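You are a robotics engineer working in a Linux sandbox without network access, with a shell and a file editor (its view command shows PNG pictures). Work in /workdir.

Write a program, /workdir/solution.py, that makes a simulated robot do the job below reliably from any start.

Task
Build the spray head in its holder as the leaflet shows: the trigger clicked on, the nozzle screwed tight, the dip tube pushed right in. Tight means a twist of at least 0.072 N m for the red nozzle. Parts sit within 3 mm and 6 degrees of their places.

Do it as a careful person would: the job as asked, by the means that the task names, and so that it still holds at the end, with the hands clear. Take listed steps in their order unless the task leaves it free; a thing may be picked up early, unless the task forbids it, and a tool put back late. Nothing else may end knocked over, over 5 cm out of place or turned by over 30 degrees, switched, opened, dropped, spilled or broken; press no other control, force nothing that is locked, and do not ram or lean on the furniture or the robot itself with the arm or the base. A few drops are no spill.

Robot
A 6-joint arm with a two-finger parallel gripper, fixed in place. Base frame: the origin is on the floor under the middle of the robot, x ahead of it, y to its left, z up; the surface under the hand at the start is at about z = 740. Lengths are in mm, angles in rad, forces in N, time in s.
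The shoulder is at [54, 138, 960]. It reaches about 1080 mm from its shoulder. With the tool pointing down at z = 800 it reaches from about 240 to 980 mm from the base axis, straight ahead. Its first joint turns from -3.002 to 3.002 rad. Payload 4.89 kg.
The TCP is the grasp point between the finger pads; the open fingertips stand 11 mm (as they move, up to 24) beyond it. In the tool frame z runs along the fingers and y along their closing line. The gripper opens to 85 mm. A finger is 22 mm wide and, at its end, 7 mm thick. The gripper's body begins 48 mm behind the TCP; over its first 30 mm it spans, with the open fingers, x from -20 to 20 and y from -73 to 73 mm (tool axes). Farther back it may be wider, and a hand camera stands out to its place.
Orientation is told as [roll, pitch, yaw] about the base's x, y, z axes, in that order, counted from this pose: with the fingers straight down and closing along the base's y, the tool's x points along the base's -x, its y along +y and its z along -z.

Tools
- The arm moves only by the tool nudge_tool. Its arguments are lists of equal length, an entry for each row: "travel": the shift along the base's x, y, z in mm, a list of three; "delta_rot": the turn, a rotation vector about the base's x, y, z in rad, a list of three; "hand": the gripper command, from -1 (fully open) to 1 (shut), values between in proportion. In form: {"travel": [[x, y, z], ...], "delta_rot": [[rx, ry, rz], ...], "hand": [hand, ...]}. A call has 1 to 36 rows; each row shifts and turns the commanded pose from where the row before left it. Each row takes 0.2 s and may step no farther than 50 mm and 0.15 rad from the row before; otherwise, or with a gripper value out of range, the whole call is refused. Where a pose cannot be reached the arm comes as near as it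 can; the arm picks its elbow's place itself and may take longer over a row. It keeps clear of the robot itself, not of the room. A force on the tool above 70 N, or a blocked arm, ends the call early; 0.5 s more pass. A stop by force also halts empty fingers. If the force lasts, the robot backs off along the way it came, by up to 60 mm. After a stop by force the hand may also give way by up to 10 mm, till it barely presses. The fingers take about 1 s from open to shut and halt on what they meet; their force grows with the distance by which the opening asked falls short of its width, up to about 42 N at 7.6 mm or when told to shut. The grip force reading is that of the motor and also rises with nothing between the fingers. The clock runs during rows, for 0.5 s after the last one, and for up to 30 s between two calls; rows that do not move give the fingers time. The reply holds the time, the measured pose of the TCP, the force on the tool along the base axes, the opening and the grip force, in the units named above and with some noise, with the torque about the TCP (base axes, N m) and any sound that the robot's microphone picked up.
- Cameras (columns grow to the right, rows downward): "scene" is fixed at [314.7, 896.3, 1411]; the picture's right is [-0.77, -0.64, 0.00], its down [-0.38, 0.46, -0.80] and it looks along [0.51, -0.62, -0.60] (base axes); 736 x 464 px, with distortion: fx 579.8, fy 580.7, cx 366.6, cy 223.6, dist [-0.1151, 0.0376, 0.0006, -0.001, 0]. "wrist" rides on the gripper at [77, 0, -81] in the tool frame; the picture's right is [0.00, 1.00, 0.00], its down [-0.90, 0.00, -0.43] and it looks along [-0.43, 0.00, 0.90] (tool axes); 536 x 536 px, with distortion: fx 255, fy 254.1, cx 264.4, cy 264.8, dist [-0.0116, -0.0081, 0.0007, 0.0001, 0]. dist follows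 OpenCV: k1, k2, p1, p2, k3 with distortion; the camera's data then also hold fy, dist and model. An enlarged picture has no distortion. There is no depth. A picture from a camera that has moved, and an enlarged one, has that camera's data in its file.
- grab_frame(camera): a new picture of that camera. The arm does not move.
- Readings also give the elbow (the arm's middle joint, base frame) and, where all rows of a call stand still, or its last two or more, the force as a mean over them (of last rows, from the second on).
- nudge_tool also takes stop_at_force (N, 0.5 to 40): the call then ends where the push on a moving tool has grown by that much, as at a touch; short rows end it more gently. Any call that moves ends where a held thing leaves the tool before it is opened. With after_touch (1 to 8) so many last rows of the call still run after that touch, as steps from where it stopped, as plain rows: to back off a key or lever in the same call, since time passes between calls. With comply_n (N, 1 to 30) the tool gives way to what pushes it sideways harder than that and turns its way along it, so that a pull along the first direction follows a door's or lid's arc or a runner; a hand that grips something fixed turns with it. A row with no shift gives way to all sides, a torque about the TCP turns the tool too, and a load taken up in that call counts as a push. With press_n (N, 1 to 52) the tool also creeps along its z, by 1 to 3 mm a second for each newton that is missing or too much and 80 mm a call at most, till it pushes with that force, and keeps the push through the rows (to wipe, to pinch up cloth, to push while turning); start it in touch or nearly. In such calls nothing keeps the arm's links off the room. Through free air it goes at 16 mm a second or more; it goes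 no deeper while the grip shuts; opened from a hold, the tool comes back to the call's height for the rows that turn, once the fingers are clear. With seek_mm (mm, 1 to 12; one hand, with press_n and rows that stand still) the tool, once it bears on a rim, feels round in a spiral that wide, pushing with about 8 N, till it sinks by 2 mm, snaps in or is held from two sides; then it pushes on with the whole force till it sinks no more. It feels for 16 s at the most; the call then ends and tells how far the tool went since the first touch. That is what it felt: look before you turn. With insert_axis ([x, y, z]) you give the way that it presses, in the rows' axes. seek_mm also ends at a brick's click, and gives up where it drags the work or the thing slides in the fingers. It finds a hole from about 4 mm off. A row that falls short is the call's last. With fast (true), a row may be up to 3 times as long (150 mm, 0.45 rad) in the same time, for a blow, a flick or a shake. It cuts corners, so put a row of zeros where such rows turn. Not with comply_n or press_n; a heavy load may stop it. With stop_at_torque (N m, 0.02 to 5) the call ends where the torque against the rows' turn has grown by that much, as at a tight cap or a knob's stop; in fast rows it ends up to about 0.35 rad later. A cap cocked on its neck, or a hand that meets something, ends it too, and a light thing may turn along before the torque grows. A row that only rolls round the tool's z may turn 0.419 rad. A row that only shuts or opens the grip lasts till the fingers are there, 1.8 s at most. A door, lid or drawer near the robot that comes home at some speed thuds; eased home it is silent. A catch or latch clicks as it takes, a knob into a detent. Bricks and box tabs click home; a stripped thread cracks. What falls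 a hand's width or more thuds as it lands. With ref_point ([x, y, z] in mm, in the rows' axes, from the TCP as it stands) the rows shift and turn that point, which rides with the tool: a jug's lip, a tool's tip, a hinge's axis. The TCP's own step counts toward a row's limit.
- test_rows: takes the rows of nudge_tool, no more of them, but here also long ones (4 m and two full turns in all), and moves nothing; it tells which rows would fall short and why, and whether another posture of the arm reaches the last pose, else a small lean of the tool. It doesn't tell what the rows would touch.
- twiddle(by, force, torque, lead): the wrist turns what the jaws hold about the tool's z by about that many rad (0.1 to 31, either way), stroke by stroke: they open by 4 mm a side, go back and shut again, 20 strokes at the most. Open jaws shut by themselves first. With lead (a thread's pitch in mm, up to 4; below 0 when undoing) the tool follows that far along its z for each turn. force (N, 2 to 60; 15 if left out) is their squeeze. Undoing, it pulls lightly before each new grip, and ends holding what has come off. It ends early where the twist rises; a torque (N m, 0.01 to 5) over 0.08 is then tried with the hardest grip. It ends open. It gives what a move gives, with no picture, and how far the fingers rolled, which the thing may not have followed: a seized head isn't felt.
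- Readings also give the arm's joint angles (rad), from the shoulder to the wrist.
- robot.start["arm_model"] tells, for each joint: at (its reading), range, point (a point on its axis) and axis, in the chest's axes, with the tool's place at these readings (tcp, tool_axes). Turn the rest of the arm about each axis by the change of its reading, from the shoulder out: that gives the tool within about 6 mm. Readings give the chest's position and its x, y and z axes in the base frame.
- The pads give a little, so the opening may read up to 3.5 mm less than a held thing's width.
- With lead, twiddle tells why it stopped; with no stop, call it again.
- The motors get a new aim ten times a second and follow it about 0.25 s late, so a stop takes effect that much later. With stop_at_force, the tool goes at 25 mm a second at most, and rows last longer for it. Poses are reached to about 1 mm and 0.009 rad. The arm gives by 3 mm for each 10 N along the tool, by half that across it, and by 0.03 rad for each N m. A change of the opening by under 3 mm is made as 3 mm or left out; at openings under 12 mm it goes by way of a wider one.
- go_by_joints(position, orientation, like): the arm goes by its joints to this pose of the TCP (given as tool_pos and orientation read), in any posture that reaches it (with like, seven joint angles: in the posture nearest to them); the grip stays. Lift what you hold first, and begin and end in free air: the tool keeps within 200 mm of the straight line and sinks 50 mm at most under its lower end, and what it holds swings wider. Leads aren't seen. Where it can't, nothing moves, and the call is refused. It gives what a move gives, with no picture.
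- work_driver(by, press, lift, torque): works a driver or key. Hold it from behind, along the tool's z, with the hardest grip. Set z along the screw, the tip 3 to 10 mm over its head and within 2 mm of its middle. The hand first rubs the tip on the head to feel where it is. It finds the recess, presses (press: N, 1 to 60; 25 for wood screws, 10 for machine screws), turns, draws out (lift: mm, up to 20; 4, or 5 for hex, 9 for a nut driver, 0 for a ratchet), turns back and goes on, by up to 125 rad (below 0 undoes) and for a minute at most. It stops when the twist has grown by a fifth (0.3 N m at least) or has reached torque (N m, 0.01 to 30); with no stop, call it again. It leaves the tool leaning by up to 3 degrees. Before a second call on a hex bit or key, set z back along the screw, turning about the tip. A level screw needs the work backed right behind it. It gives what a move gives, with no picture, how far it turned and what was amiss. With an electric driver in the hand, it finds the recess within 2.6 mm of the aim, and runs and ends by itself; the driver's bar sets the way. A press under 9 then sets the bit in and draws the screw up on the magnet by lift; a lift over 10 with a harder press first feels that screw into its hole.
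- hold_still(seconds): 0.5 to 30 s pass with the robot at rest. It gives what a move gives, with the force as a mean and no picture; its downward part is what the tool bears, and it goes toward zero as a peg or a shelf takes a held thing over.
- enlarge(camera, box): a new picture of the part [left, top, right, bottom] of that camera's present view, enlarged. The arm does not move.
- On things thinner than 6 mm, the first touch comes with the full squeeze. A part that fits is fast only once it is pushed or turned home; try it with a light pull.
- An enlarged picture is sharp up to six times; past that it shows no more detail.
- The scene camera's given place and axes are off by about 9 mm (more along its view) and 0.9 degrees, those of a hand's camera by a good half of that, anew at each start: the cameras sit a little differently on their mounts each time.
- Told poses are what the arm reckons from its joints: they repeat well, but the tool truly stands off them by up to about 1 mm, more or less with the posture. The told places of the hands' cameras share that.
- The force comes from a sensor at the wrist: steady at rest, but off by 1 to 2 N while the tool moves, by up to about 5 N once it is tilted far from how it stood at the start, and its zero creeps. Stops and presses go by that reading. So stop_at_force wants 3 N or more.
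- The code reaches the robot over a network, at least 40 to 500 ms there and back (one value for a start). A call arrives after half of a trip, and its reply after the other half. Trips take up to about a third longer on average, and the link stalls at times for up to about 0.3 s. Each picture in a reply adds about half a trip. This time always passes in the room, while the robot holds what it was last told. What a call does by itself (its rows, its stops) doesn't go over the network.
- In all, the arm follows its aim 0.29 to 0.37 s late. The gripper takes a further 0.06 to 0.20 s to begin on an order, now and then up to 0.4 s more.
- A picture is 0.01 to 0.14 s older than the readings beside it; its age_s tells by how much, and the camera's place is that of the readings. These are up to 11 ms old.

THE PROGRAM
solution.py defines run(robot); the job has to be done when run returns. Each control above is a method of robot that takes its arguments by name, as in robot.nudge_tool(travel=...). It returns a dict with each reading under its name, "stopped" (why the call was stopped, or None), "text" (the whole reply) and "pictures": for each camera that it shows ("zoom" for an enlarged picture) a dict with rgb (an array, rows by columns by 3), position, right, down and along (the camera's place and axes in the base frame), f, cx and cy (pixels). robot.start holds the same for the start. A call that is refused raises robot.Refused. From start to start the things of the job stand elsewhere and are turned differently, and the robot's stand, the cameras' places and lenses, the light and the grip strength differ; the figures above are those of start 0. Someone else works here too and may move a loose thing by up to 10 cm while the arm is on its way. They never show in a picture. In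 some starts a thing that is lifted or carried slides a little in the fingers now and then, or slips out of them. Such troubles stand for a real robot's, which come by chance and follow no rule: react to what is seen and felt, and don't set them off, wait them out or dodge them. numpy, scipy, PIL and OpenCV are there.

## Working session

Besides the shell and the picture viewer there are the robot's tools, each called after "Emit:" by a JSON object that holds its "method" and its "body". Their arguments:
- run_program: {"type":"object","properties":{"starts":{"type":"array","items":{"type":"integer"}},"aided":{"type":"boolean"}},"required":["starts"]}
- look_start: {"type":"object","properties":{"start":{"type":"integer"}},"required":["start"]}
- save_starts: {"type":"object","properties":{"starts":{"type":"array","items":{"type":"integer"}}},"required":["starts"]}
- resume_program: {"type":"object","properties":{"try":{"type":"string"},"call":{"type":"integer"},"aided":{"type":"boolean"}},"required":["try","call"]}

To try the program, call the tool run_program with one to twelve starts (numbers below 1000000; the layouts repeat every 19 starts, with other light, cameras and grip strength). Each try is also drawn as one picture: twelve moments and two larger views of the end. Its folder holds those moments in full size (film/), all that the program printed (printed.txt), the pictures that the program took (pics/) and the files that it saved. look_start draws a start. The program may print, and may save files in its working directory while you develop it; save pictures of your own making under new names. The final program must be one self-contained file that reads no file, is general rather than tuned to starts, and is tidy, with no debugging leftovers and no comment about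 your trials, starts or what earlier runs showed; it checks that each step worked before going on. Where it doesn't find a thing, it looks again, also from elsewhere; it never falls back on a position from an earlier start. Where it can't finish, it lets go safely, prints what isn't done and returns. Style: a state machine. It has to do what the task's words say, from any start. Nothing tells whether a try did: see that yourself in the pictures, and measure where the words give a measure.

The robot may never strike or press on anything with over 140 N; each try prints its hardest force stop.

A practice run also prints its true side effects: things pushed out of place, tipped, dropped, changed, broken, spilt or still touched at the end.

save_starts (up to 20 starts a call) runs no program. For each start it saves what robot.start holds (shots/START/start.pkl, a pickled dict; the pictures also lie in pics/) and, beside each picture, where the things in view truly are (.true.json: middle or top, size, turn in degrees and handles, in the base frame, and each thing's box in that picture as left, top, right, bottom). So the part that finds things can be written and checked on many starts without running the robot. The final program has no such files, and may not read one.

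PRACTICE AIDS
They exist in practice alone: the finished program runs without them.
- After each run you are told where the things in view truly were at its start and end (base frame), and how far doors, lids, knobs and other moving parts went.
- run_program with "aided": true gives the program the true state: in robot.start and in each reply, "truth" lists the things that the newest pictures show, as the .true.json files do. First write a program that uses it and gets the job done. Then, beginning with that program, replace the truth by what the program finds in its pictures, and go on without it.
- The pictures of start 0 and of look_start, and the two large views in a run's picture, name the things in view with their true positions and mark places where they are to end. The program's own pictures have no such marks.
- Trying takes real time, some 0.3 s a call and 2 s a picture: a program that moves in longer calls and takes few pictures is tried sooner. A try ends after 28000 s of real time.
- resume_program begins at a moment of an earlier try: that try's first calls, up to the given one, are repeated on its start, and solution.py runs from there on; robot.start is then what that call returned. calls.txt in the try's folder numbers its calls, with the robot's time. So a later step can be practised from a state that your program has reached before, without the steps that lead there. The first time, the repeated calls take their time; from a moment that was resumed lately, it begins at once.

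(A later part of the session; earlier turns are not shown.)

```bash
cd /workdir; ls; wc -l src/*.py dev/*.py; ls runs | tail -30
```

```text
data
dev
mont.py
pics
runs
shots
solution.py
src
start0
   252 src/a_geom.py
   247 src/b_fit.py
   300 src/c_world.py
   159 src/d_arm.py
   236 src/e_plan.py
   515 src/f_job.py
    37 dev/base.py
    43 dev/cal0.py
    83 dev/dbg.py
    16 dev/ds.py
    19 dev/e1.py
    44 dev/e2.py
    36 dev/e3.py
    33 dev/e4.py
    15 dev/e5.py
     5 dev/ed.py
   134 dev/fit0.py
    16 dev/ld.py
    38 dev/ld2.py
    12 dev/lg.py
    17 dev/m1.py
    13 dev/m2.py
    15 dev/m3.py
    43 dev/m4.py
    16 dev/m5.py
    27 dev/m6.py
    10 dev/mk.py
    20 dev/mkdata.py
     9 dev/ov.py
    23 dev/rec.py
    21 dev/rep.py
    16 dev/sh.py
    14 dev/show.py
    17 dev/t_cal.py
    19 dev/t_carve.py
    36 dev/t_col.py
    19 dev/t_hand.py
    42 dev/t_he.py
    21 dev/t_insp.py
    30 dev/t_insp2.py
    17 dev/t_mem.py
    26 dev/t_mos.py
    34 dev/t_plan.py
    25 dev/t_rest.py
    22 dev/t_slide.py
    19 dev/t_spot.py
    21 dev/t_spot2.py
    10 dev/t_tube.py
    49 dev/x1.py
    13 dev/x2.py
    24 dev/x3.py
    17 dev/x4.py
    16 dev/x5.py
  2961 total
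016_start6
017_start6
018_start6
019_start23
020_start21
021_start21
022_start38
022_start39
022_start40
022_start41
022_start42
022_start43
022_start44
022_start45
022_start46
022_start47
022_start48
022_start49
023_start39
023_start41
023_start42
023_start46
023_start47
023_start50
023_start51
023_start52
023_start53
023_start54
023_start55
023_start56
```

```bash
cd /workdir; cat src/f_job.py
```

```text
# ---------------------------------------------------------------- the job

# seat: the part's final pose on its base. Counted out along the seat's z, it stands free of the base
# at clear and is set on at loose. mouth: the piece of the base that it is lined up with (middle, radius).
Step = namedtuple("Step", "part base seat clear loose mouth")
CYLINDER_MOUTH, BARREL_MOUTH = (CYLINDER_TOP[:3, 3], 15), (BARREL_TOP[:3, 3], 14)
STEPS = [
    Step("body", "holder", shift(-77.2, 0, 24.3), 10, 0, None),
    Step("spring", "body", shift(24, 0, 20), 24, 17.8, CYLINDER_MOUTH),
    Step("piston", "body", shift(24, 0, 33.6), 10.4, 0, CYLINDER_MOUTH),
    Step("trigger", "body", shift(11.5, 0, 46.4), 25.6, 1.2, BARREL_MOUTH),
    Step("pin", "body", shift(0, 0, 57.7), 14.3, 0, BARREL_MOUTH),
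    Step("nozzle", "body", shift(0, 0, 60), 18, 4.7, BARREL_MOUTH),
    Step("tube", "holder", shift(-77.2, 0, 24.3) @ COLLAR @ shift(0, 0, 8), 27, 5, None),
]
CAMERA_SIDES = {"trigger": (-1, 0, 0), "tube": (0, 0, 1)}  # in the part's frame: from where the camera sees most
SIDESTEPS = [(0, 0), (0, 0.7), (0, -0.7), (1, 0), (-1, 0), (0, 1.4), (0, -1.4), (1.8, 0.4), (-1.8, -0.4)]
BODY_SIDESTEPS = [(-0.7, 0), (-1.5, 0), (0.1, 0), (-0.7, 1), (-0.7, -1), (0.9, 0), (-2.3, 0)]  # its back slides in best
STANDPOINTS = [((0, 0), (70, 95), (70, -95)), ((20, 25), (120, 40), (20, -70))]  # of the camera: back, left
OPEN = 85.0
NOZZLE_TORQUE = 0.12
POOR = -2  # the merit of a hold that is only taken for want of any other
MOST_DETOURS = 14  # setbacks and changes of grip, for each part


class Job:
    """The state machine: each state is a method that returns the next one."""

    def __init__(self, robot):
        self.arm = Arm(robot)
        self.world = World(board_in_scene(robot.start["pictures"]["scene"]).pose)
        self.built = []
        self.held = None                # the part's pose in the hand's frame
        self.slack = 0                  # how far off that may be
        self.hold = self.place = None   # where the part is gripped, and where it is let go
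        self.for_seat = False           # whether that place is its seat
        self.fastened = False           # whether its click, twist or push has been felt
        self.holder_known = False
        self.detours = self.surveys = 0

    def run(self):
        state = self.calibrate
        state = getattr(self, 'resumed', state)  #DBG
        while state:
            dstate(self, state)  #DBG
            try:
                state = state()
            except (Setback, self.arm.robot.Refused, ValueError, LookupError, cv2.error) as setback:
                dtrace(setback)  #DBG
                last_resorts = {self.give_up: self.set_free, self.set_free: None}
                state = last_resorts.get(state, self.after_setback(setback, self.recover))

    def after_setback(self, what, state):
        """The state to go on with, unless too much has gone wrong."""
        print(f"setback: {what}")
        dbg(f"setback: {what}")  #DBG
        self.detours += 1
        return state if self.detours <= MOST_DETOURS else self.give_up

    @property
    def step(self):
        return STEPS[len(self.built)] if len(self.built) < len(STEPS) else None

    @property
    def seat(self):
        return self.world.poses[self.step.base] @ self.step.seat

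    @property
    def from_seat(self):
        """Where the held part is, counted from its seat; z runs out of the seat."""
        return apply(inv(self.seat) @ self.arm.pose @ self.held, SHAPES[self.step.part].middle) - SHAPES[self.step.part].middle

    @property
    def fastening(self):
        """The state that makes the part fast, or None if it only lies in its seat."""
        return {"trigger": self.click_trigger, "nozzle": self.screw_nozzle, "tube": self.push_tube}.get(self.step.part)

    @property
    def loose_things(self):
        return [name for name in KINDS if name not in self.built and (self.held is None or name != self.step.part)]

    @property
    def gripping(self):
        return self.held is not None and self.arm.width > 1.2

    def over_seat(self, out, dx=0.0, dy=0.0):
        """The hand pose that holds the part this far out from its seat."""
        return self.seat @ shift(dx, dy, out) @ self.place.pose @ inv(self.held)

    # ---- moving and looking

    def boxes(self, opened):
        """The room that the hand takes up to an opening, or else with the part that it holds."""
        if self.held is None:
            return hand_boxes(self.arm.width, max(opened, self.arm.width))
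        corners = apply(self.held, SHAPES[self.step.part].corners)
        corners[:, 1] = abs(corners[:, 1])
        part = np.c_[corners.min(0) * (1, 0, 1) - self.slack * np.array((1, 0, 1)), corners.max(0) + self.slack]
        return np.r_[hand_boxes(self.arm.width, self.arm.width), [part.ravel()]]

    def travel(self, goal):
        if self.held is not None and not self.gripping:
            raise Setback("the part has left the fingers")
        self.arm.move(*Space(self.world).route(self.arm.aim, goal, self.boxes(0)) or [goal])

    def look_at(self, point, radius, height, back=0, left=0):
        self.travel(Space(self.world).viewpoint(point, height, back, left, self.boxes(OPEN)))
        if self.held is None and self.arm.width < OPEN - 3:
            self.arm.set_grip(OPEN)
        return self.arm.look(point, radius)

    def shot(self, view, name, focus=None):
        """A picture and a thing's shape, with the other things marked as standing in the way."""
        world, view = self.world, copy(view)
        point = world.middle(name) if name in world.poses else self.arm.pose[:3, 3]
        near = [other for other in KINDS if other in world.poses and norm(world.middle(other) - point) < 150]
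        view.focus = focus
        view.blockers = view.blockers + [(SHAPES[other], world.poses[other]) for other in near if other != name]
        if self.held is not None and name != self.step.part:
            view.blockers.append((SHAPES[self.step.part], view.hand @ self.held))
        return view, SHAPES[name]

    def study(self, name):
        """Looks at a thing from three sides, and updates its pose and those of its close neighbours."""
        world, shape, point = self.world, SHAPES[name], self.world.middle(name)
        first, *others = STANDPOINTS[self.detours // 2 % 2]
        wides = [self.look_at(point, shape.radius + 100, 250, *first)]
        neighbours = [other for other in self.loose_things if other in world.poses and other not in (name, "holder")]
        for other in [name] + [other for other in neighbours if wides[0].shows(wides[0].project(world.middle(other)))]:
            world.recheck(wides[0], other)
        if name not in world.poses:
            world.mirages.append((name, point))
            raise Setback(f"the {name} is not where it was")
        point, radius = world.middle(name), shape.radius + 8
        close = [other for other in neighbours
                 if other in world.poses and name != "holder" and world.distance(name, other) < 40]
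        views = [self.arm.look(point, radius)]
        for back, left in others:
            views.append(self.look_at(point, radius, 220, back, left))
            wides += [self.arm.look(point, shape.radius + 80)] if close else []
        fit = world.examine(name, [self.shot(view, name)[0] for view in views], point)
        dbg('study', name, close, fit.support, pp(fit.pose), 'middle', apply(fit.pose, shape.middle), tr(name))  #DBG
        dov(name, [self.shot(view, name)[0] for view in views], [(shape, fit.pose)])  #DBG
        if fit.support < 0.5:
            world.mirages.append((name, point))
            world.forget(name)
            raise Setback(f"what looked like the {name} is something else")
        world.put(name, fit.pose)
        for other in close:
            fit = world.settle(other, wides, world.poses[other])
            if fit.support - world.unlikeliness(other, fit.pose) > 0.6:
                world.put(other, fit.pose)

    def confirm(self, view, name, focus=None):
        """Corrects a thing's place on its level from one close picture; it must not have moved far."""
        pose = self.world.poses[name]
        if focus and len(self.shot(view, name, focus)[0].edges(SHAPES[name], pose, 450)[0]) < 40:
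            focus = None
        turns = focus is None and not (KINDS[name].is_round and abs(pose[2, 2]) > 0.7)
        fit = locate([self.shot(view, name, focus)], pose, (2, 2, 0, 0, 0, 0.02 * turns))
        dbg('confirm', name, focus is not None, round(fit.support, 2), (fit.pose - pose)[:3, 3], rotvec(fit.pose @ inv(pose))[2])  #DBG
        dov('confirm' + name, [self.shot(view, name, focus)[0]], [(SHAPES[name], fit.pose)])  #DBG
        if fit.support < 0.45:
            raise Setback(f"the {name} has moved")
        self.world.put(name, fit.pose)

    def check_in_hand(self):
        """Measures how the part sits between the pads: as it was gripped, or slid and tipped."""
        name, shape = self.step.part, SHAPES[self.step.part]
        views = [self.arm.look(apply(self.arm.pose @ self.held, middle), radius + 12)
                 for middle, radius in shape.ends or [(shape.middle, shape.radius)]]
        shots = [(self.shot(view, name)[0].in_frame(view.hand), shape) for view in views]
        firm = locate(shots, self.held, (2, 0.3, 0, 0.01, 0, 0.02))
        slid = locate(shots, firm.pose, (1, 0.3, 5, 0.01, 0.15, 0.02))
        for fit in (firm, slid):  #DBG
            dbg('in hand', name, round(fit.support, 2), apply(fit.pose, shape.middle) - apply(self.held, shape.middle), rotvec(fit.pose @ inv(self.held)))  #DBG
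        fit = slid if slid.support > firm.support + 1.5 / shape.radius else firm  # a small part's depth is unsure
        dov('hand' + name, [s[0] for s in shots], [(shape, fit.pose)])  #DBG
        if fit.support < 0.45:
            self.slack, self.for_seat = 10 + shape.radius / 3, False
            raise Setback(f"the {name} is not held as planned")
        self.held = fit.pose

    def line_up(self, wanted, measure):
        """Brings the hand to the pose that wanted() gives, which each call of measure() makes more exact."""
        for _ in range(3):
            before = wanted()
            measure()
            dbg('line up', (wanted() - before)[:3, 3], rotvec(wanted() @ inv(before)))  #DBG
            self.arm.move(wanted())
            if norm((wanted() - before)[:3, 3]) < 1.2:
                break

    def let_go(self, pose):
        """Opens the fingers round a part that now rests at this pose, and draws them clear of it."""
        name, arm = self.step.part, self.arm
        arm.set_grip(self.place.opening)
        self.held, self.slack = None, 0
        self.world.put(name, pose)
        if arm.feel(-arm.aim[:3, 2] * Space(self.world).standoff(arm.aim, self.place.opening), 4) > 2:
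            raise Setback(f"the fingers caught on the {name}")

    def draw_out(self):
        """Takes the held part off its seat, if it is on it, along the way in."""
        step, arm = self.step, self.arm
        if step.base in self.world.poses and norm(self.from_seat[:2]) < 6 and -10 < self.from_seat[2] < step.clear + 2:
            if step.part == "nozzle" and self.from_seat[2] < step.loose - 1:
                arm.screw(-20, 3 * NOZZLE_TORQUE)
                arm.set_grip(0)
            if arm.feel(self.seat[:3, 2] * max(step.clear + 3 - self.from_seat[2], 1), 2) > 2:
                raise Setback(f"the {step.part} is stuck")

    def retreat(self):
        """Lifts the hand clear of everything, with the part if it still has it."""
        arm = self.arm
        if self.gripping:
            self.draw_out()
        elif self.held is not None:
            name, point = self.step.part, apply(arm.pose @ self.held, SHAPES[self.step.part].middle)
            self.world.put(name, self.world.standing(name, KINDS[name].stances[0], point))
            self.held, self.slack = None, 0
        elif arm.pose[2, 3] < BOARD_Z + 120:
            arm.feel(-arm.aim[:3, 2] * 25, 4)
        rise = np.clip(BOARD_Z + 160 - arm.pose[2, 3], 2, 80)
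        too_far = max(posture(raised(arm.aim, rise)).stretch - 805, 0)
        arm.feel(UP * rise + too_far * unit((SHOULDER - arm.aim[:3, 3]) * (1, 1, 0)), 4)

    def resting_place(self):
        """The best place to put the held part down."""
        name, space = self.step.part, Space(self.world)
        places = [place for pose in space.resting_poses(name, self.arm.pose[:3, 3])
                  for place in space.releases(name, pose, self.hold.grasp)]
        if not places:
            raise Setback(f"there is no place to put the {name} down")
        return max(places, key=lambda place: place.merit)

    def seat_places(self, space, grasps):
        """The holds at the seat that these grasps allow. Their poses are counted from the seat."""
        name, lifted = self.step.part, raised(self.seat @ shift(0, 0, self.step.loose), 1.5)
        poses = [pose for pose in likenesses(name, lifted) if pose[:3, 2] @ lifted[:3, 2] > 0.9]
        places = space.holds(poses, [grasp for grasp in grasps if grasp.fits], 1.0)
        places = [place for place in places if place.grasp.hand[:3, 0] @ CAMERA_SIDES.get(name, 0 * UP) >= 0] or places
        return [place._replace(pose=inv(lifted) @ place.pose) for place in places]

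    # ---- states

    def calibrate(self):
        """Finds where the camera truly sits on the hand, from pictures of the pads."""
        shots = []
        for width in (70, 30):
            self.arm.set_grip(width)
            view = self.arm.look(apply(self.arm.pose, (5, 0, 5)), width / 2 + 22)
            view = view.in_frame(view.hand)
            view.blockers = []
            shots.append((view, pads(self.arm.width)))
        rough = search(shots, np.eye(4), (14, 12, 16, 0, 0, 0), 4)
        fit = refine(shots, rough, np.array((10, 10, 10, 0.03, 0.03, 0.03)), (9, 7, 5, 3, 2.5, 2.5))
        dbg('calibration', fit.support)  #DBG
        if fit.support < 0.7:
            raise Setback("the pads do not show clearly")
        self.arm.mount = inv(fit.pose) @ self.arm.mount
        return self.survey

    def survey(self):
        """Looks over the whole workplace for the things that are missing, each time from other places."""
        world = self.world
        radius = 150 + 20 * min(self.surveys, 2)
        height, back, left = [(320, 30, 0), (300, 90, 60), (340, 0, -60)][self.surveys % 3]
        self.surveys += 1
        tiles = [(-100, -240), (-100, 0), (-100, 240), (90, 240), (90, 0), (90, -240)]
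        views = [self.look_at(apply(world.poses["board"], (x, y, 0)), radius, height, back, left) for x, y in tiles]
        world.learn_fixtures(views)
        world.scan(views, [name for name in self.loose_things if name not in world.poses])
        dbg('survey', {n: world.middle(n).round() for n in world.poses})  #DBG
        for name in ("holder", self.step.part):
            if name in self.loose_things and name not in world.poses:
                raise Setback(f"the {name} is not to be seen")
        return self.find

    def find(self):
        if not self.step:
            return self.finish
        names = ["holder"] * (not self.holder_known) + [self.step.part] * (self.held is None)
        if any(name not in self.world.poses for name in names):
            return self.survey
        for name in names:
            self.study(name)
            self.holder_known = True
        return self.plan if self.held is None else self.replan

    def plan(self):
        """Chooses a grasp with which the part can be built in, or else a place where it can be gripped anew."""
        name = self.step.part
        space, poses = Space(self.world, name), likenesses(name, self.world.poses[name])
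        places = self.seat_places(space, GRASPS[name])
        pairs = [(hold, place) for place in places for hold in space.holds(poses, [place.grasp]) if hold.merit > POOR]
        self.for_seat = bool(pairs)
        if not pairs:
            holds = [hold for hold in space.holds(poses, GRASPS[name]) if hold.merit > POOR]
            if not holds and self.detours < MOST_DETOURS / 2 and space.shove(name):
                return self.shove
            holds = holds or space.holds(poses, GRASPS[name], 0.2)
            pairs = space.regrasps(name, holds, [place.grasp for place in places])
        if not pairs:
            raise Setback(f"there is no room to grip the {name}")
        self.hold, self.place = max(pairs, key=lambda pair: pair[0].merit + pair[1].merit)
        dbg('plan', self.for_seat, [g is self.hold.grasp for g in GRASPS[name]].index(True), self.hold.merit, self.hold.opening, pp(self.hold.pose @ self.hold.grasp.hand), self.place.merit, pp(self.place.pose @ self.place.grasp.hand))  #DBG
        return self.pick

    def replan(self):
        """With the part in the hand after a setback: tries its seat once more, or else puts it down."""
        places = self.seat_places(Space(self.world), [self.hold.grasp]) if self.for_seat else []
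        self.for_seat = False
        self.place = places[0] if places else self.resting_place()
        return self.carry if places else self.put_down

    def shove(self):
        """Pushes a part that lies too close to something else out into the open."""
        name, arm = self.step.part, self.arm
        first, last = Space(self.world, name).shove(name)
        standoff = Space(self.world).standoff(first, 0)
        dbg('shove', pp(first), pp(last))  #DBG
        self.detours += 1
        arm.set_grip(0)
        self.travel(backed(first, standoff))
        if arm.feel(-UP * standoff, 3) > 1.5:
            raise Setback(f"the fingers met something on the way down to the {name}")
        arm.follow(between(arm.aim, last, 2.5), stop_at_force=12)
        self.world.put(name, shift(*0.5 * (last - first)[:3, 3]) @ self.world.poses[name])
        arm.feel(UP * (standoff + 10), 4)
        return self.find

    def pick(self):
        name, arm, world, hold = self.step.part, self.arm, self.world, self.hold
        world.put(name, hold.pose)
        space, hand, wide = Space(world), hold.pose @ hold.grasp.hand, hold.opening + 10
        lift = max(1.4 - space.over_ground(hand, hand_boxes(hold.grasp.width, hold.opening)), 0)
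        standoff = space.standoff(hand, wide)

        def ready():
            return backed(raised(world.poses[name] @ hold.grasp.hand, lift), standoff)

        arm.set_grip(wide)
        self.travel(ready())
        self.line_up(ready, lambda: self.confirm(arm.look(world.middle(name), SHAPES[name].radius + 8), name))
        arm.set_grip(hold.opening)
        short = arm.feel(hand[:3, 2] * standoff, 3)
        if short > 2.5:
            world.snags.append(hand)
            raise Setback(f"the fingers met something on the way down to the {name}")
        arm.set_grip(0)
        dbg('gripped', arm.width, 'of', hold.grasp.width, 'short', short, 'standoff', standoff, arm.force, arm.reading['ft_torque'])  #DBG
        if not -3.8 < arm.width - hold.grasp.width < 2:
            world.snags.append(hand)
            arm.set_grip(hold.opening)
            raise Setback(f"the {name} is not between the fingers")
        self.held, self.fastened = inv(backed(ready(), short - standoff)) @ world.poses[name], False
        world.forget(name)
        self.draw_out()
        if arm.feel(UP * 25, 5) > 2:
            raise Setback(f"the {name} is caught on something")
        return self.carry if self.for_seat else self.put_down

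    def put_down(self):
        """Rests the part on the board, to be gripped anew."""
        arm, hover = self.arm, 12 + SHAPES[self.step.part].radius / 4 + self.slack
        self.detours += 1
        self.travel(raised(self.place.pose, hover) @ inv(self.held))
        if not arm.feel(-UP * (hover - 7), 3):
            arm.feel(-UP * (20 + self.slack), 1)
        dbg('put down', (arm.pose @ self.held - self.place.pose)[:3, 3])  #DBG
        self.let_go(self.place.pose)
        return self.find if self.detours <= MOST_DETOURS else self.give_up

    def carry(self):
        """Brings the part over its seat and lines it up there."""
        step, arm = self.step, self.arm
        lift, radius = {"body": (5, 45), "trigger": (5, 45), "tube": (40, 130)}.get(step.part, (5, 30))

        def ready():
            return raised(self.over_seat(step.clear + 3), lift)

        def measure():
            self.check_in_hand()
            self.confirm(arm.look(apply(self.seat, (0, 0, step.clear)), radius), step.base, step.mouth)

        self.check_in_hand()
        self.travel(raised(ready(), 25))
        if arm.feel(-UP * 25, 3) > 1.5:
            raise Setback(f"the {step.part} met something above its seat")
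        self.line_up(ready, measure)
        return self.lay_tube if step.part == "tube" else self.insert

    def lay_tube(self):
        """Lowers the tube into the guide's slot. Where it lands on the funnel, it is tried a little to the side."""
        arm, holder, out = self.arm, self.world.poses["holder"], self.step.clear + 3
        if arm.feel(-UP * 28, 3) > 1.5:
            raise Setback("the tube met something above the guide")
        for aside in (0, 0.8, -0.8, 1.6, -1.6, 2.4, -2.4):
            self.world.put("holder", holder @ shift(0, aside, 0))
            arm.move(raised(self.over_seat(out), 12))
            short = arm.feel(-UP * 12)
            dbg('lay', aside, short, arm.force)  #DBG
            if short < 1.2:
                return self.insert
            arm.move(raised(self.over_seat(out), 12))
        raise Setback("the tube does not go into the guide")

    def insert(self):
        """Eases the part in. Where it lands on a rim, it is lifted off and tried a little to the side."""
        step, arm, way = self.step, self.arm, -self.seat[:3, 2]
        out, arm.clicks = self.from_seat[2], 0
        for dx, dy in BODY_SIDESTEPS if step.part == "body" else SIDESTEPS:
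            arm.move(self.over_seat(out, dx, dy))
            short = arm.feel(way * (out - step.loose + 2.5 * (step.part != "spring")), 1)
            dbg('insert', dx, dy, short, 'out', self.from_seat[2], arm.force)  #DBG
            if not self.gripping:
                raise Setback("the part has left the fingers")
            if self.from_seat[2] < step.loose + 2.5:
                return self.fastening or self.release
            out = step.clear + 3
            arm.move(self.over_seat(out, dx, dy), step=4)
            self.check_in_hand()
        raise Setback(f"the {step.part} does not go in")

    def click_trigger(self):
        if not self.arm.clicks:
            self.arm.press(-self.seat[:3, 2], 32, 5)
        self.fastened = self.arm.clicks > 0
        return self.release

    def screw_nozzle(self):
        self.fastened = self.arm.screw(25, NOZZLE_TORQUE) or self.arm.screw(15, NOZZLE_TORQUE)
        return self.release

    def push_tube(self):
        """Pushes the tube to the bottom of its socket, with less force than would slide the holder."""
        self.fastened = self.arm.press(-self.seat[:3, 2], 7, 10)
        return self.release

    def release(self):
        self.let_go(self.seat)
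        return self.inspect

    def inspect(self):
        """Makes sure by pictures that the part sits in its place. If it sits badly, it is fitted anew."""
        step, world = self.step, self.world
        name, shape = step.part, SHAPES[step.part]
        world.put(name, self.seat)
        for standpoints in STANDPOINTS:
            views = [self.look_at(world.middle(name), shape.radius + 12, 230, back, left) for back, left in standpoints]
            base = locate([self.shot(view, step.base) for view in views], world.poses[step.base], (2, 2, 0, 0, 0, 0.02))
            dbg('base', base.support, (base.pose - world.poses[step.base])[:3, 3], rotvec(base.pose @ inv(world.poses[step.base]))[2])  #DBG
            if base.support > 0.5:
                world.put(step.base, base.pose)
            shots, home = [self.shot(view, name) for view in views], self.seat
            fit = locate(shots, home, (2.5, 2.5, 2.5, 0.03, 0.03, 0.03), 20)
            offset = inv(home) @ fit.pose
            across, along = np.split(apply(offset, shape.middle) - shape.middle, [2])
            dbg('AFTER', name, fit.support, world.presence(shots, name, fit.pose), across, along, np.arccos(offset[2, 2]), self.fastened, tr(name), tr('body'))  #DBG
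            dov('after' + name, [s[0] for s in shots], [(shape, fit.pose)])  #DBG
            if ((self.fastened or not self.fastening) and world.presence(shots, name, fit.pose) > 0.42
                    and norm(across) < 3 and norm(along) < 2.2 and offset[2, 2] > np.cos(0.1)):
                world.mount(name, step.base, fit.pose)
                self.built.append(name)
                self.detours = 0
                return self.find
        fits = [locate(shots, home @ shift(0, 0, out), (4, 4, 4, 0.2, 0.2, 0.1)) for out in (3, 8, 13)]
        fit = max([fit] + fits, key=lambda fit: world.presence(shots, name, fit.pose))
        if world.presence(shots, name, fit.pose) > 0.42:
            world.put(name, fit.pose)
            return self.after_setback(f"the {name} is not home", self.plan)
        world.put(name, world.standing(name, KINDS[name].stances[0], world.middle(name)))
        self.holder_known = False
        return self.after_setback(f"the {name} is not in its place", self.find)

    def finish(self):
        """A last look at the whole head."""
        views = [self.look_at(self.world.middle("body"), 70, 260, 70, left) for left in (95, -95)]
        amiss = []
        for name in ("body", "trigger", "nozzle"):
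            shots = [self.shot(view, name) for view in views]
            fit = locate(shots, self.world.poses[name], (2, 2, 1, 0, 0, 0.02))
            dbg('FINAL', name, fit.support, self.world.presence(shots, name, fit.pose), tr(name))  #DBG
            if self.world.presence(shots, name, fit.pose) < 0.42:
                amiss.append(name)
        dbg('FINAL', tr('holder'), tr('tube'))  #DBG
        print("not done, out of place: " + ", ".join(amiss) if amiss else "done: the spray head is built")

    def recover(self):
        """Gets the hand into free air. A part that was lost over its seat may have fallen into it."""
        carried = self.held is not None
        over_seat = carried and self.step.base in self.world.poses and norm(self.from_seat[:2]) < 15
        self.holder_known &= not (carried and self.gripping)
        self.retreat()
        if over_seat and self.held is None:
            return self.inspect
        return self.find if self.surveys else self.calibrate

    def give_up(self):
        print("not done: " + (", ".join(step.part for step in STEPS[len(self.built):]) or "the last check"))
        self.retreat()
        if self.held is not None:
            self.place = self.resting_place()
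            self.put_down()
            self.retreat()

    def set_free(self):
        """The last resort: lowers what the hand holds until it rests, lets go and moves clear."""
        if self.gripping:
            self.arm.feel(-UP * (self.arm.pose[2, 3] - TABLE_Z), 3)
            self.arm.set_grip(self.hold.opening)
        self.arm.feel(UP * 80, 4)
```

```bash
cd /workdir; cat src/e_plan.py src/d_arm.py
```

```text
# ---------------------------------------------------------------- grasps and free room

# hand: its pose in the part's frame; fits: whether the part can be built in while held like this;
# flaw: how much less firm it is than a grip in the middle of the pads.
Grasp = namedtuple("Grasp", "hand width fits flaw")
Hold = namedtuple("Hold", "merit pose grasp opening")
SPINS = np.arange(24) * np.pi / 12

# Stances from which a part topples into its first one.
TOPPLING = {"trigger": [turn(0.8, 0, 0) @ ON_BELLY, turn(-0.8, 0, 0) @ ON_BELLY, turn(0, 1.64, 0)]}


def leaning(lean, spin=0.0):
    return turn(0, 0, spin) @ turn(0, -lean, 0)


def pinches(point, width, frame=UPRIGHT, depth=0.0, offsets=(0,), fits=False):
    """Grasps that come down a frame's z and close along its y, with the fingertips at a depth beyond a point.

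    There are two (the camera on either side) for each offset of the pads from that point.
    """
    hand = shift(*point) @ frame @ backed(hand_at((0, 0, 0)), tip_reach(width) - depth)
    return [Grasp(hand @ shift(offset, 0, 0) @ turn(0, 0, side), width, fits and not offset, 1.5 * bool(offset))
            for offset in offsets for side in (0, np.pi)]


def round_grasps(name, length, depth):
    """From above, slanted (to stand it up or lay it down), across and end to end. length: of its thick piece."""
    radius, _, height = SHAPES[name].corners.max(0)
    top, width = (0, 0, length - depth), 2 * radius
    slant, reach, aside = min(9.4, length - 8.8), min(radius - 1.6, 5), length / 2 + 3
    return (pinches(top, width, offsets=(0, 7.5, -7.5), fits=True)[::2]
            + pinches(top, width, leaning(0.35))
            + pinches((radius - 9.2, 0, slant), width, leaning(np.pi / 4))
            + pinches((radius - 9.2, 0, length - slant), width, leaning(3 * np.pi / 4))
            + pinches((0, 0, length / 2), width, leaning(np.pi / 2), reach, (0, aside, -aside))
            + pinches((0, 0, height / 2), height, leaning(np.pi / 2) @ turn(0, 0, np.pi / 2), reach, (0, 8, -8)))


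def possible(name, grasps):
    """Those grasps in which nothing but the pads touches the part."""
    return [grasp for grasp in grasps
            if box_gap(apply(inv(grasp.hand), SHAPES[name].skin), hand_boxes(grasp.width + 1, grasp.width + 6)) > 0]


GRASPS = {name: possible(name, sum(groups, [])) for name, groups in {
    "body": [pinches((-3, 0, 20), 24, leaning(lean), fits=abs(lean) < 0.4) for lean in np.arange(-8, 8) * 0.39]
    + [pinches((0, 0, 54), 15, leaning(lean, spin)) for lean in (0.4, 0.8, 1.57, 2.2) for spin in SPINS[::2]],
    "spring": [round_grasps("spring", 13.6, 6)],
    "piston": [round_grasps("piston", 18, 4.5)],
    "trigger": [pinches((-8, 0, 4), 23.2, leaning(lean), fits=True) for lean in (0, 0.18, 0.367)]
    + [pinches((-8, 0, 6.6), 23.2, leaning(lean), 2) for lean in (-0.3, 0.9, 1.57, 2.9, 3.34, 3.8)]
    + [pinches((-7, 0, 5), 23.2, leaning(2.49))]
    + [pinches((x, 0, 14.8), 15, leaning(lean), 4) for x in (17, 27) for lean in (-0.2, 0.3, 0.8)]
    + [pinches((x, 0, z), 5.2, leaning(slope) @ side, -1.5)
       for x, z, slope in ((17, 14.8, 0.01), (37.2, 17.4, 0.26)) for side in ON_SIDE],
    "pin": [round_grasps("pin", 20, 4.2)],
    "nozzle": [round_grasps("nozzle", 22, 13)],
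    "tube": [pinches((0, 0, z), 6, leaning(np.pi / 2), 3, fits=z == 49) for z in (49, 25, 37, 62, 76, 93, 110)],
}.items()}


def likenesses(name, pose):
    """The poses in which a part looks the same."""
    if not KINDS[name].is_round:
        return [pose]
    axis = pose[:3, 2]
    ends = [placed(pose[:3, 3], heading(axis), angle_between(axis, UP))]
    if name in ("spring", "pin"):
        ends.append(ends[0] @ shift(*2 * SHAPES[name].middle) @ turn(np.pi, 0, 0))
    return [end @ turn(0, 0, spin) for end in ends for spin in (SPINS if abs(axis[2]) > 0.5 else [0])]


class Space:
    """The free room between the known things, leaving out the one that is to be handled."""

    def __init__(self, world, without=None):
        self.world = world
        points = np.concatenate([apply(pose, SHAPES[name].skin[::4 if name == "leaflet" else 1])
                                 for name, pose in world.poses.items() if name != without])
        self.points = points[points[:, 2] > world.ground(points) + 0.5]

    def over_ground(self, hand, boxes):
        corners = boxes[:, list(product((0, 1), (2, 3), (4, 5)))].reshape(-1, 3)
        corners = apply(hand, np.r_[corners, corners * (1, -1, 1)])
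        return (corners[:, 2] - self.world.ground(corners, 2)).min()

    def gap(self, hand, boxes):
        """How near the hand and the wrist come to the things, up to 15 mm."""
        joints = posture(hand).joints
        tall = self.points[self.points[:, 2] > joints[:, 2].min() - 80]
        wrist = min(norm(tall[:, None] - joints, axis=2).min(initial=80), joints[:, 2].min() - BOARD_Z) - 65
        return min(box_gap(apply(inv(hand), self.points), boxes), wrist)

    def standoff(self, hand, opening):
        """How far the hand must back off along its axis to stand in free air, and be free to rise from there."""
        boxes = hand_boxes(0, opening)
        for distance in range(15, 100, 4):
            if all(self.gap(raised(backed(hand, distance), height), boxes) > 9 for height in (0, 20, 45)):
                return distance
        return 100

    def best_hold(self, poses, grasp, least, sink):
        """The pose at which the hand has most room for this grasp and for coming and going, or None.

        least is the room that will do, and sink how far the fingertips may reach into the ground.
        """
        best = None
        for pose in poses:
            hand = pose @ grasp.hand
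            if not (reachable(hand) and reachable(raised(hand, 30)) and reachable(backed(hand, 30))):
                continue
            arm, lean = posture(hand), angle_between(hand[:3, 2], -UP)
            snags = sum(norm((hand - snag)[:3, 3]) < 8 and norm((hand - snag)[:3, :3]) < 0.3 for snag in self.world.snags)
            ease = -grasp.flaw - 0.5 * abs(arm.roll) - 3 * lean - max(0, arm.stretch - 790) / 10 - 3 * snags
            ways = [backed(hand, distance) for distance in (0, 7, 16, 30, 55)]
            ways += [raised(hand, height) for height in (10, 25) if lean > 0.1]
            for spare in (9, 5.5):
                opening = max(grasp.width + spare, 13)
                boxes, room = hand_boxes(grasp.width, opening), min(spare, 7)
                enough = max(least, best.merit - ease if best else least)
                if room < enough or self.over_ground(hand, boxes) < -sink:
                    continue
                for way in ways:
                    room = min(room, self.gap(way, boxes)) if room >= enough else room
                if room >= enough:
                    best = Hold(room + ease, pose, grasp, opening)
        return best

    def holds(self, poses, grasps, least=2.0, sink=0.3):
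        """The holds that these grasps allow, the best first."""
        holds = [self.best_hold(poses, grasp, least, sink) for grasp in grasps]
        return sorted(filter(None, holds), key=lambda hold: -hold.merit)

    def route(self, start, goal, boxes):
        """Waypoints that go up, across and down, as low as is clear."""
        least = 35 if norm((goal - start)[:2, 3]) > 40 else 8
        reach = max(812, posture(start).stretch, posture(goal).stretch) + 1
        for level in np.arange(min(start[2, 3], goal[2, 3]), 1100, 12):
            ends = [raised(pose, max(0, level - pose[2, 3])) for pose in (start, goal)]
            for middle in ([], [self.detour(*ends)]):
                way = [ends[0]] + middle + [ends[1]]
                poses = [ends[0]] + [pose for a, b in zip(way, way[1:]) for pose in between(a, b, 15)]
                if (all(posture(pose).stretch < reach and self.over_ground(pose, boxes) > least for pose in poses)
                        and all(self.gap(pose, boxes) > 9 for pose in poses)):
                    return [pose for pose, before in zip(way + [goal], [start] + way) if not np.allclose(pose, before)]
        raise Setback("there is no clear way")

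    @staticmethod
    def detour(start, goal):
        """A pose half way, drawn toward the robot."""
        poses = [start] + between(start, goal, 15)
        middle = poses[len(poses) // 2]
        return shift(*unit((SHOULDER - middle[:3, 3]) * (1, 1, 0)) * 90) @ middle

    def viewpoint(self, point, height, back, left, boxes):
        """A hand pose from which the camera sees a point; it backs toward the robot as far as need be."""
        yaw = heading(point - SHOULDER) - 0.15
        for more, lean in product(range(0, 300, 15), (0, 0.15, 0.3, 0.45, 0.6)):
            hand = hand_at((0, 0, 0), yaw, lean)
            eye = apply(placed((*point[:2], BOARD_Z), yaw), (-back - more, left, height))
            hand[:3, 3] = eye - apply(hand, CAMERA_ON_HAND[:3, 3])
            across, down, along = apply(inv(hand @ CAMERA_ON_HAND), point)
            if (-0.62 < down / along < 0.05 and abs(across) < 0.55 * along and reachable(hand)
                    and self.over_ground(hand, boxes) > 40 and self.gap(hand, boxes) > 14):
                return hand
        raise Setback("there is no place to look from")

    def resting_poses(self, name, near):
        """Poses in which a part could rest on the board, with room round it and within easy reach."""
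        kind, shape = KINDS[name], SHAPES[name]
        things = cKDTree(self.points[self.points[:, 2] > BOARD_Z + 1, :2])
        grid = [(x, y, 0) for x in range(-90, 91, 15) for y in range(-260, 261, 15)]
        spots = apply(self.world.poses["board"], grid)
        merit = (np.minimum(things.query(spots[:, :2])[0], 85) - 0.05 * norm(spots - near, axis=1)
                 - 0.5 * (norm(spots[:, :2], axis=1) - 780).clip(0) - 0.5 * (self.world.beyond_board(spots) + 70).clip(0))
        chosen, poses = [], []
        for spot in spots[np.argsort(-merit)]:
            if len(chosen) < 4 and all(norm(spot - other) > 60 for other in chosen):
                chosen.append(spot)
        for spot, stance in product(chosen, kind.stances[:2 if kind.is_round else 1]):
            for yaw in SPINS[:1] if kind.is_round and stance is UPRIGHT else SPINS[::2]:
                pose = self.world.standing(name, turn(0, 0, yaw) @ stance, spot)
                points = apply(pose, shape.skin[::5])
                if things.query(points[:, :2])[0].min() > 12 and self.world.beyond_board(points).max() < -10:
                    poses.append(pose)
        return poses

    def releases(self, name, pose, grasp):
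        """The holds at which this grasp can let a part go so that it comes to rest at a pose."""
        middle, yaw = apply(pose, SHAPES[name].middle), turn(0, 0, heading(pose[:3, 0]))
        tipped = [self.world.standing(name, yaw @ stance, middle) for stance in TOPPLING.get(name, [])]
        return (self.holds(likenesses(name, pose), [grasp], sink=3.5)
                or [hold._replace(merit=hold.merit - 3) for hold in self.holds(tipped, [grasp])])

    def regrasps(self, name, holds, wanted):
        """Pairs of a hold and a place to put the part down, which lead on to one of the wanted grasps."""
        poses = self.resting_poses(name, self.world.middle(name))
        for _ in range(3):
            useful = [(hold.merit, pose) for pose in poses for hold in self.holds(likenesses(name, pose), wanted)[:1]]
            useful = sorted(useful, key=lambda entry: -entry[0])[:16]
            pairs = []
            for hold in holds:
                if not pairs or hold.merit > pairs[0][0].merit - 2:
                    pairs += [(hold, place._replace(merit=place.merit + merit))
                              for merit, pose in useful for place in self.releases(name, pose, hold.grasp)]
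            if pairs:
                return pairs
            wanted = [grasp for grasp in GRASPS[name]
                      if any(self.releases(name, pose, grasp) for _, pose in useful[:5])]
        return []

    def shove(self, name):
        """The first and the last pose of shut fingers that push a part out of a corner, or None."""
        world, shape, boxes = self.world, SHAPES[name], hand_boxes(0, 0)
        skin = apply(world.poses[name], shape.skin)
        target = apply(world.poses[name], shape.ends[-1][0] if shape.ends else shape.middle)
        bottom, top = skin[:, 2].min(), skin[norm((skin - target)[:, :2], axis=1) < 11, 2].max()
        things = cKDTree(self.points[self.points[:, 2] > bottom + 2, :2])
        ways = np.c_[np.cos(SPINS), np.sin(SPINS), 0 * SPINS]
        to_edge = world.beyond_board(target + 25 * ways) * np.sign(world.beyond_board(target))
        rooms = np.minimum(things.query((target + 25 * ways)[:, :2])[0], to_edge.clip(max=40))
        heights = [z for z in world.ground(target) + np.array((1.5, 4, 7, 10, 13.5)) if z < top - 1]
        for k, z in sorted(product(range(len(ways)), heights), key=lambda option: option[1] - rooms[option[0]]):
            for side in SPINS[::6]:
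                hand = hand_at((*target[:2], z + tip_reach(0)), SPINS[k] + side)
                backs = [shift(*-distance * ways[k]) @ hand for distance in range(8, 100, 2)]
                first = next((pose for pose in backs if box_gap(apply(inv(pose), skin), boxes) > 2), backs[-1])
                poses = [raised(first, height) for height in (40, 20, 8)]
                poses += [shift(*distance * ways[k]) @ first for distance in range(0, 29, 7)]
                if all(reachable(pose) and self.over_ground(pose, boxes) > 1 and self.gap(pose, boxes) > 1.5
                       for pose in poses):
                    return first, poses[-1]
        return None


# ---------------------------------------------------------------- the arm

SHOULDER = np.array([60.0, 0.0, 960.0])
NOZZLE_PITCH = 2.0


def hand_command(width):
    return float(np.clip(1 - width / 42.6, -1, 1))


Posture = namedtuple("Posture", "base stretch roll sideways joints")


def posture(hand):
    """Base angle, shoulder-to-wrist distance, wrist roll, sideways lean and wrist joint places for a hand pose."""
    axis = hand[:3, 2]
    wrist = hand[:3, 3] - 242.2 * axis
    base = heading(wrist - SHOULDER) - np.arcsin(134 / max(norm((wrist - SHOULDER)[:2]), 135))
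    side = np.array([-np.sin(base), np.cos(base), 0])
    knuckle = unit(np.cross(side, axis))
    level = np.cross(axis, knuckle)
    roll = np.arctan2(np.cross(level, hand[:3, 1]) @ axis, level @ hand[:3, 1])
    joints = wrist + np.cumsum([0 * side, 99.7 * knuckle, -67 * side, -67 * side], 0)
    return Posture(base, norm(joints[-1] - SHOULDER), roll, axis @ side, joints)


def reachable(hand):
    arm = posture(hand)
    return 300 < arm.stretch < 809 and abs(arm.roll) < 2.95 and abs(arm.sideways) < 0.8 and hand[2, 2] < -0.6


def split(hand):
    """A hand's orientation as a swing of its axis from straight down and a yaw inside the wrist's range."""
    axis = hand[:3, 2]
    swing = np.cross(-UP, axis)
    swing *= angle_between(-UP, axis) / max(norm(swing), 1e-9)
    base, _, roll, *_ = posture(hand)
    yaw = heading(-(turn(*-swing) @ hand)[:3, 0])
    return np.r_[hand[:3, 3], swing, base - roll + wrap(yaw - base + roll)]


def between(start, goal, step, turn_step=0.13):
    """Poses from start (left out) to goal, along a straight line."""
    a, b = split(start), split(goal)
    n = int(np.ceil(max(norm(b[:3] - a[:3]) / step, (norm(b[3:6] - a[3:6]) + abs(b[6] - a[6])) / turn_step, 1)))
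    return [shift(*s[:3]) @ turn(*s[3:6]) @ hand_at((0, 0, 0), s[6]) for s in np.linspace(a, b, n + 1)[1:]]


class Arm:
    """Moves in absolute poses, the grip, and the wrist camera."""

    def __init__(self, robot):
        self.robot = robot
        self.reading = robot.start
        self.aim = self.pose
        self.command = hand_command(self.width)
        self.mount = CAMERA_ON_HAND
        self.clicks = 0
        picture = robot.start["pictures"]["wrist"]
        self.lens = picture["f"], np.array([picture["cx"], picture["cy"]]), np.array(picture["rgb"].shape[1::-1])

    @property
    def pose(self):
        T = shift(*self.reading["tool_pos"])
        T[:3, :3] = Rotation.from_euler("xyz", self.reading["orientation"]).as_matrix()
        return T @ hand_at((0, 0, 0))

    @property
    def width(self):
        return self.reading["width"]

    @property
    def force(self):
        return np.array(self.reading["wrist_force"])

    def follow(self, poses, **options):
        """Runs through the poses, one a row. Returns why the arm stopped early, or None."""
        poses = [shift(*(pose[:3, 3].round(1) - pose[:3, 3])) @ pose for pose in poses]  # rows count in 0.1 mm
        for first in range(0, len(poses), 36):
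            part = [self.aim] + poses[first:first + 36]
            self.reading = self.robot.nudge_tool(
                travel=[(b - a)[:3, 3].tolist() for a, b in zip(part, part[1:])],
                delta_rot=[rotvec(b @ inv(a)).tolist() for a, b in zip(part, part[1:])],
                hand=[self.command] * (len(part) - 1), **options)
            self.clicks += any(sound in str(self.reading.get("heard")) for sound in ("snap", "click"))
            if self.reading["stopped"]:
                self.aim = self.pose
                if "left the tool" in self.reading["stopped"]:
                    raise Setback("the part has left the fingers")
                return self.reading["stopped"]
            self.aim = part[-1]
        return None

    def move(self, *goals, step=40.0):
        """Moves through free air, and makes sure that the hand got there."""
        poses = [self.aim]
        for goal in goals:
            upright = norm((goal - poses[-1])[:2, 3]) < 2
            poses += between(poses[-1], goal, min(step, 15) if upright else step) + [goal]
        stopped = self.follow(poses[1:])
        if stopped or norm((self.pose - goals[-1])[:3, 3]) > 4:
            self.aim = self.pose
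            raise Setback(f"a move fell short ({stopped})")
        self.aim = shift(*(0.25 * (self.pose - self.aim)[:3, 3]).round(1)) @ self.aim  # keeps track of any drift

    def give_way(self, way):
        """Takes away the push along a direction."""
        self.follow([shift(*way * ((self.pose - self.aim)[:3, 3] @ way)) @ self.aim])

    def feel(self, offset, step=1.5):
        """Shifts the hand slowly, as far as the offset or a touch. Returns how far short a touch has left it.

        The force reading is only steady at rest, so a stop counts once a small further push meets resistance.
        """
        start, goal, way, free = self.aim, shift(*offset) @ self.aim, unit(offset), self.force
        for _ in range(5):
            stopped = self.follow(between(self.aim, goal, step) + [goal], stop_at_force=6)
            if stopped:
                self.aim = shift(*(way * ((self.pose - start)[:3, 3] @ way)).round(1)) @ start
                self.follow([shift(*1.3 * way) @ self.aim])
            if (free - self.force) @ way > 2 or norm(free - self.force) > 5:
                self.give_way(way)
                break
            if not stopped or (goal - self.aim)[:3, 3] @ way < 0.3:
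                return 0.0
        return max((goal - self.pose)[:3, 3] @ way, 0.0)

    def press(self, way, force, travel):
        """Pushes on in small steps until a click, or up to this force or travel. Returns whether it met the force."""
        start, free, clicks, push = self.pose, self.force, self.clicks, 0.0
        while self.clicks == clicks and push < force and (self.pose - start)[:3, 3] @ way < travel:
            if self.follow([shift(*way * (0.8 - 0.8 * way[2])) @ self.aim] * 2):
                break
            push = (free - self.force) @ way
            dbg('press', (self.pose - start)[:3, 3], push, self.force, self.reading['ft_torque'], self.width)  #DBG
        self.give_way(way)
        return push >= force

    def screw(self, angle, torque):
        """Turns what is held along its thread (back, if angle < 0). Returns whether the twist reached the torque."""
        self.reading = self.robot.twiddle(by=angle, force=15, torque=torque, lead=float(np.copysign(NOZZLE_PITCH, angle)))
        dbg('twiddled', {k: self.reading.get(k) for k in ('stopped', 'heard', 'fingers rolled', 'strokes', 'width')})  #DBG
        self.aim, self.command = self.pose, hand_command(self.width)
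        return "torque asked" in str(self.reading["stopped"])

    def set_grip(self, width):
        self.command = hand_command(width)
        self.follow([self.aim])

    def look(self, point, radius):
        """An enlarged picture of a ball round a point."""
        q = apply(inv(self.pose @ self.mount), point)
        f, centre, size = self.lens
        half = np.clip(f * radius * norm(q) / q[2] ** 2, size.min() / 12, size.min() / 2)
        middle = np.clip(f * q[:2] / q[2] + centre, half, size - half)
        box = [int(round(edge)) for edge in (*(middle - half), *(middle + half))]
        return View(self.robot.enlarge(camera="wrist", box=box)["pictures"]["zoom"], self.mount, self.width)
```

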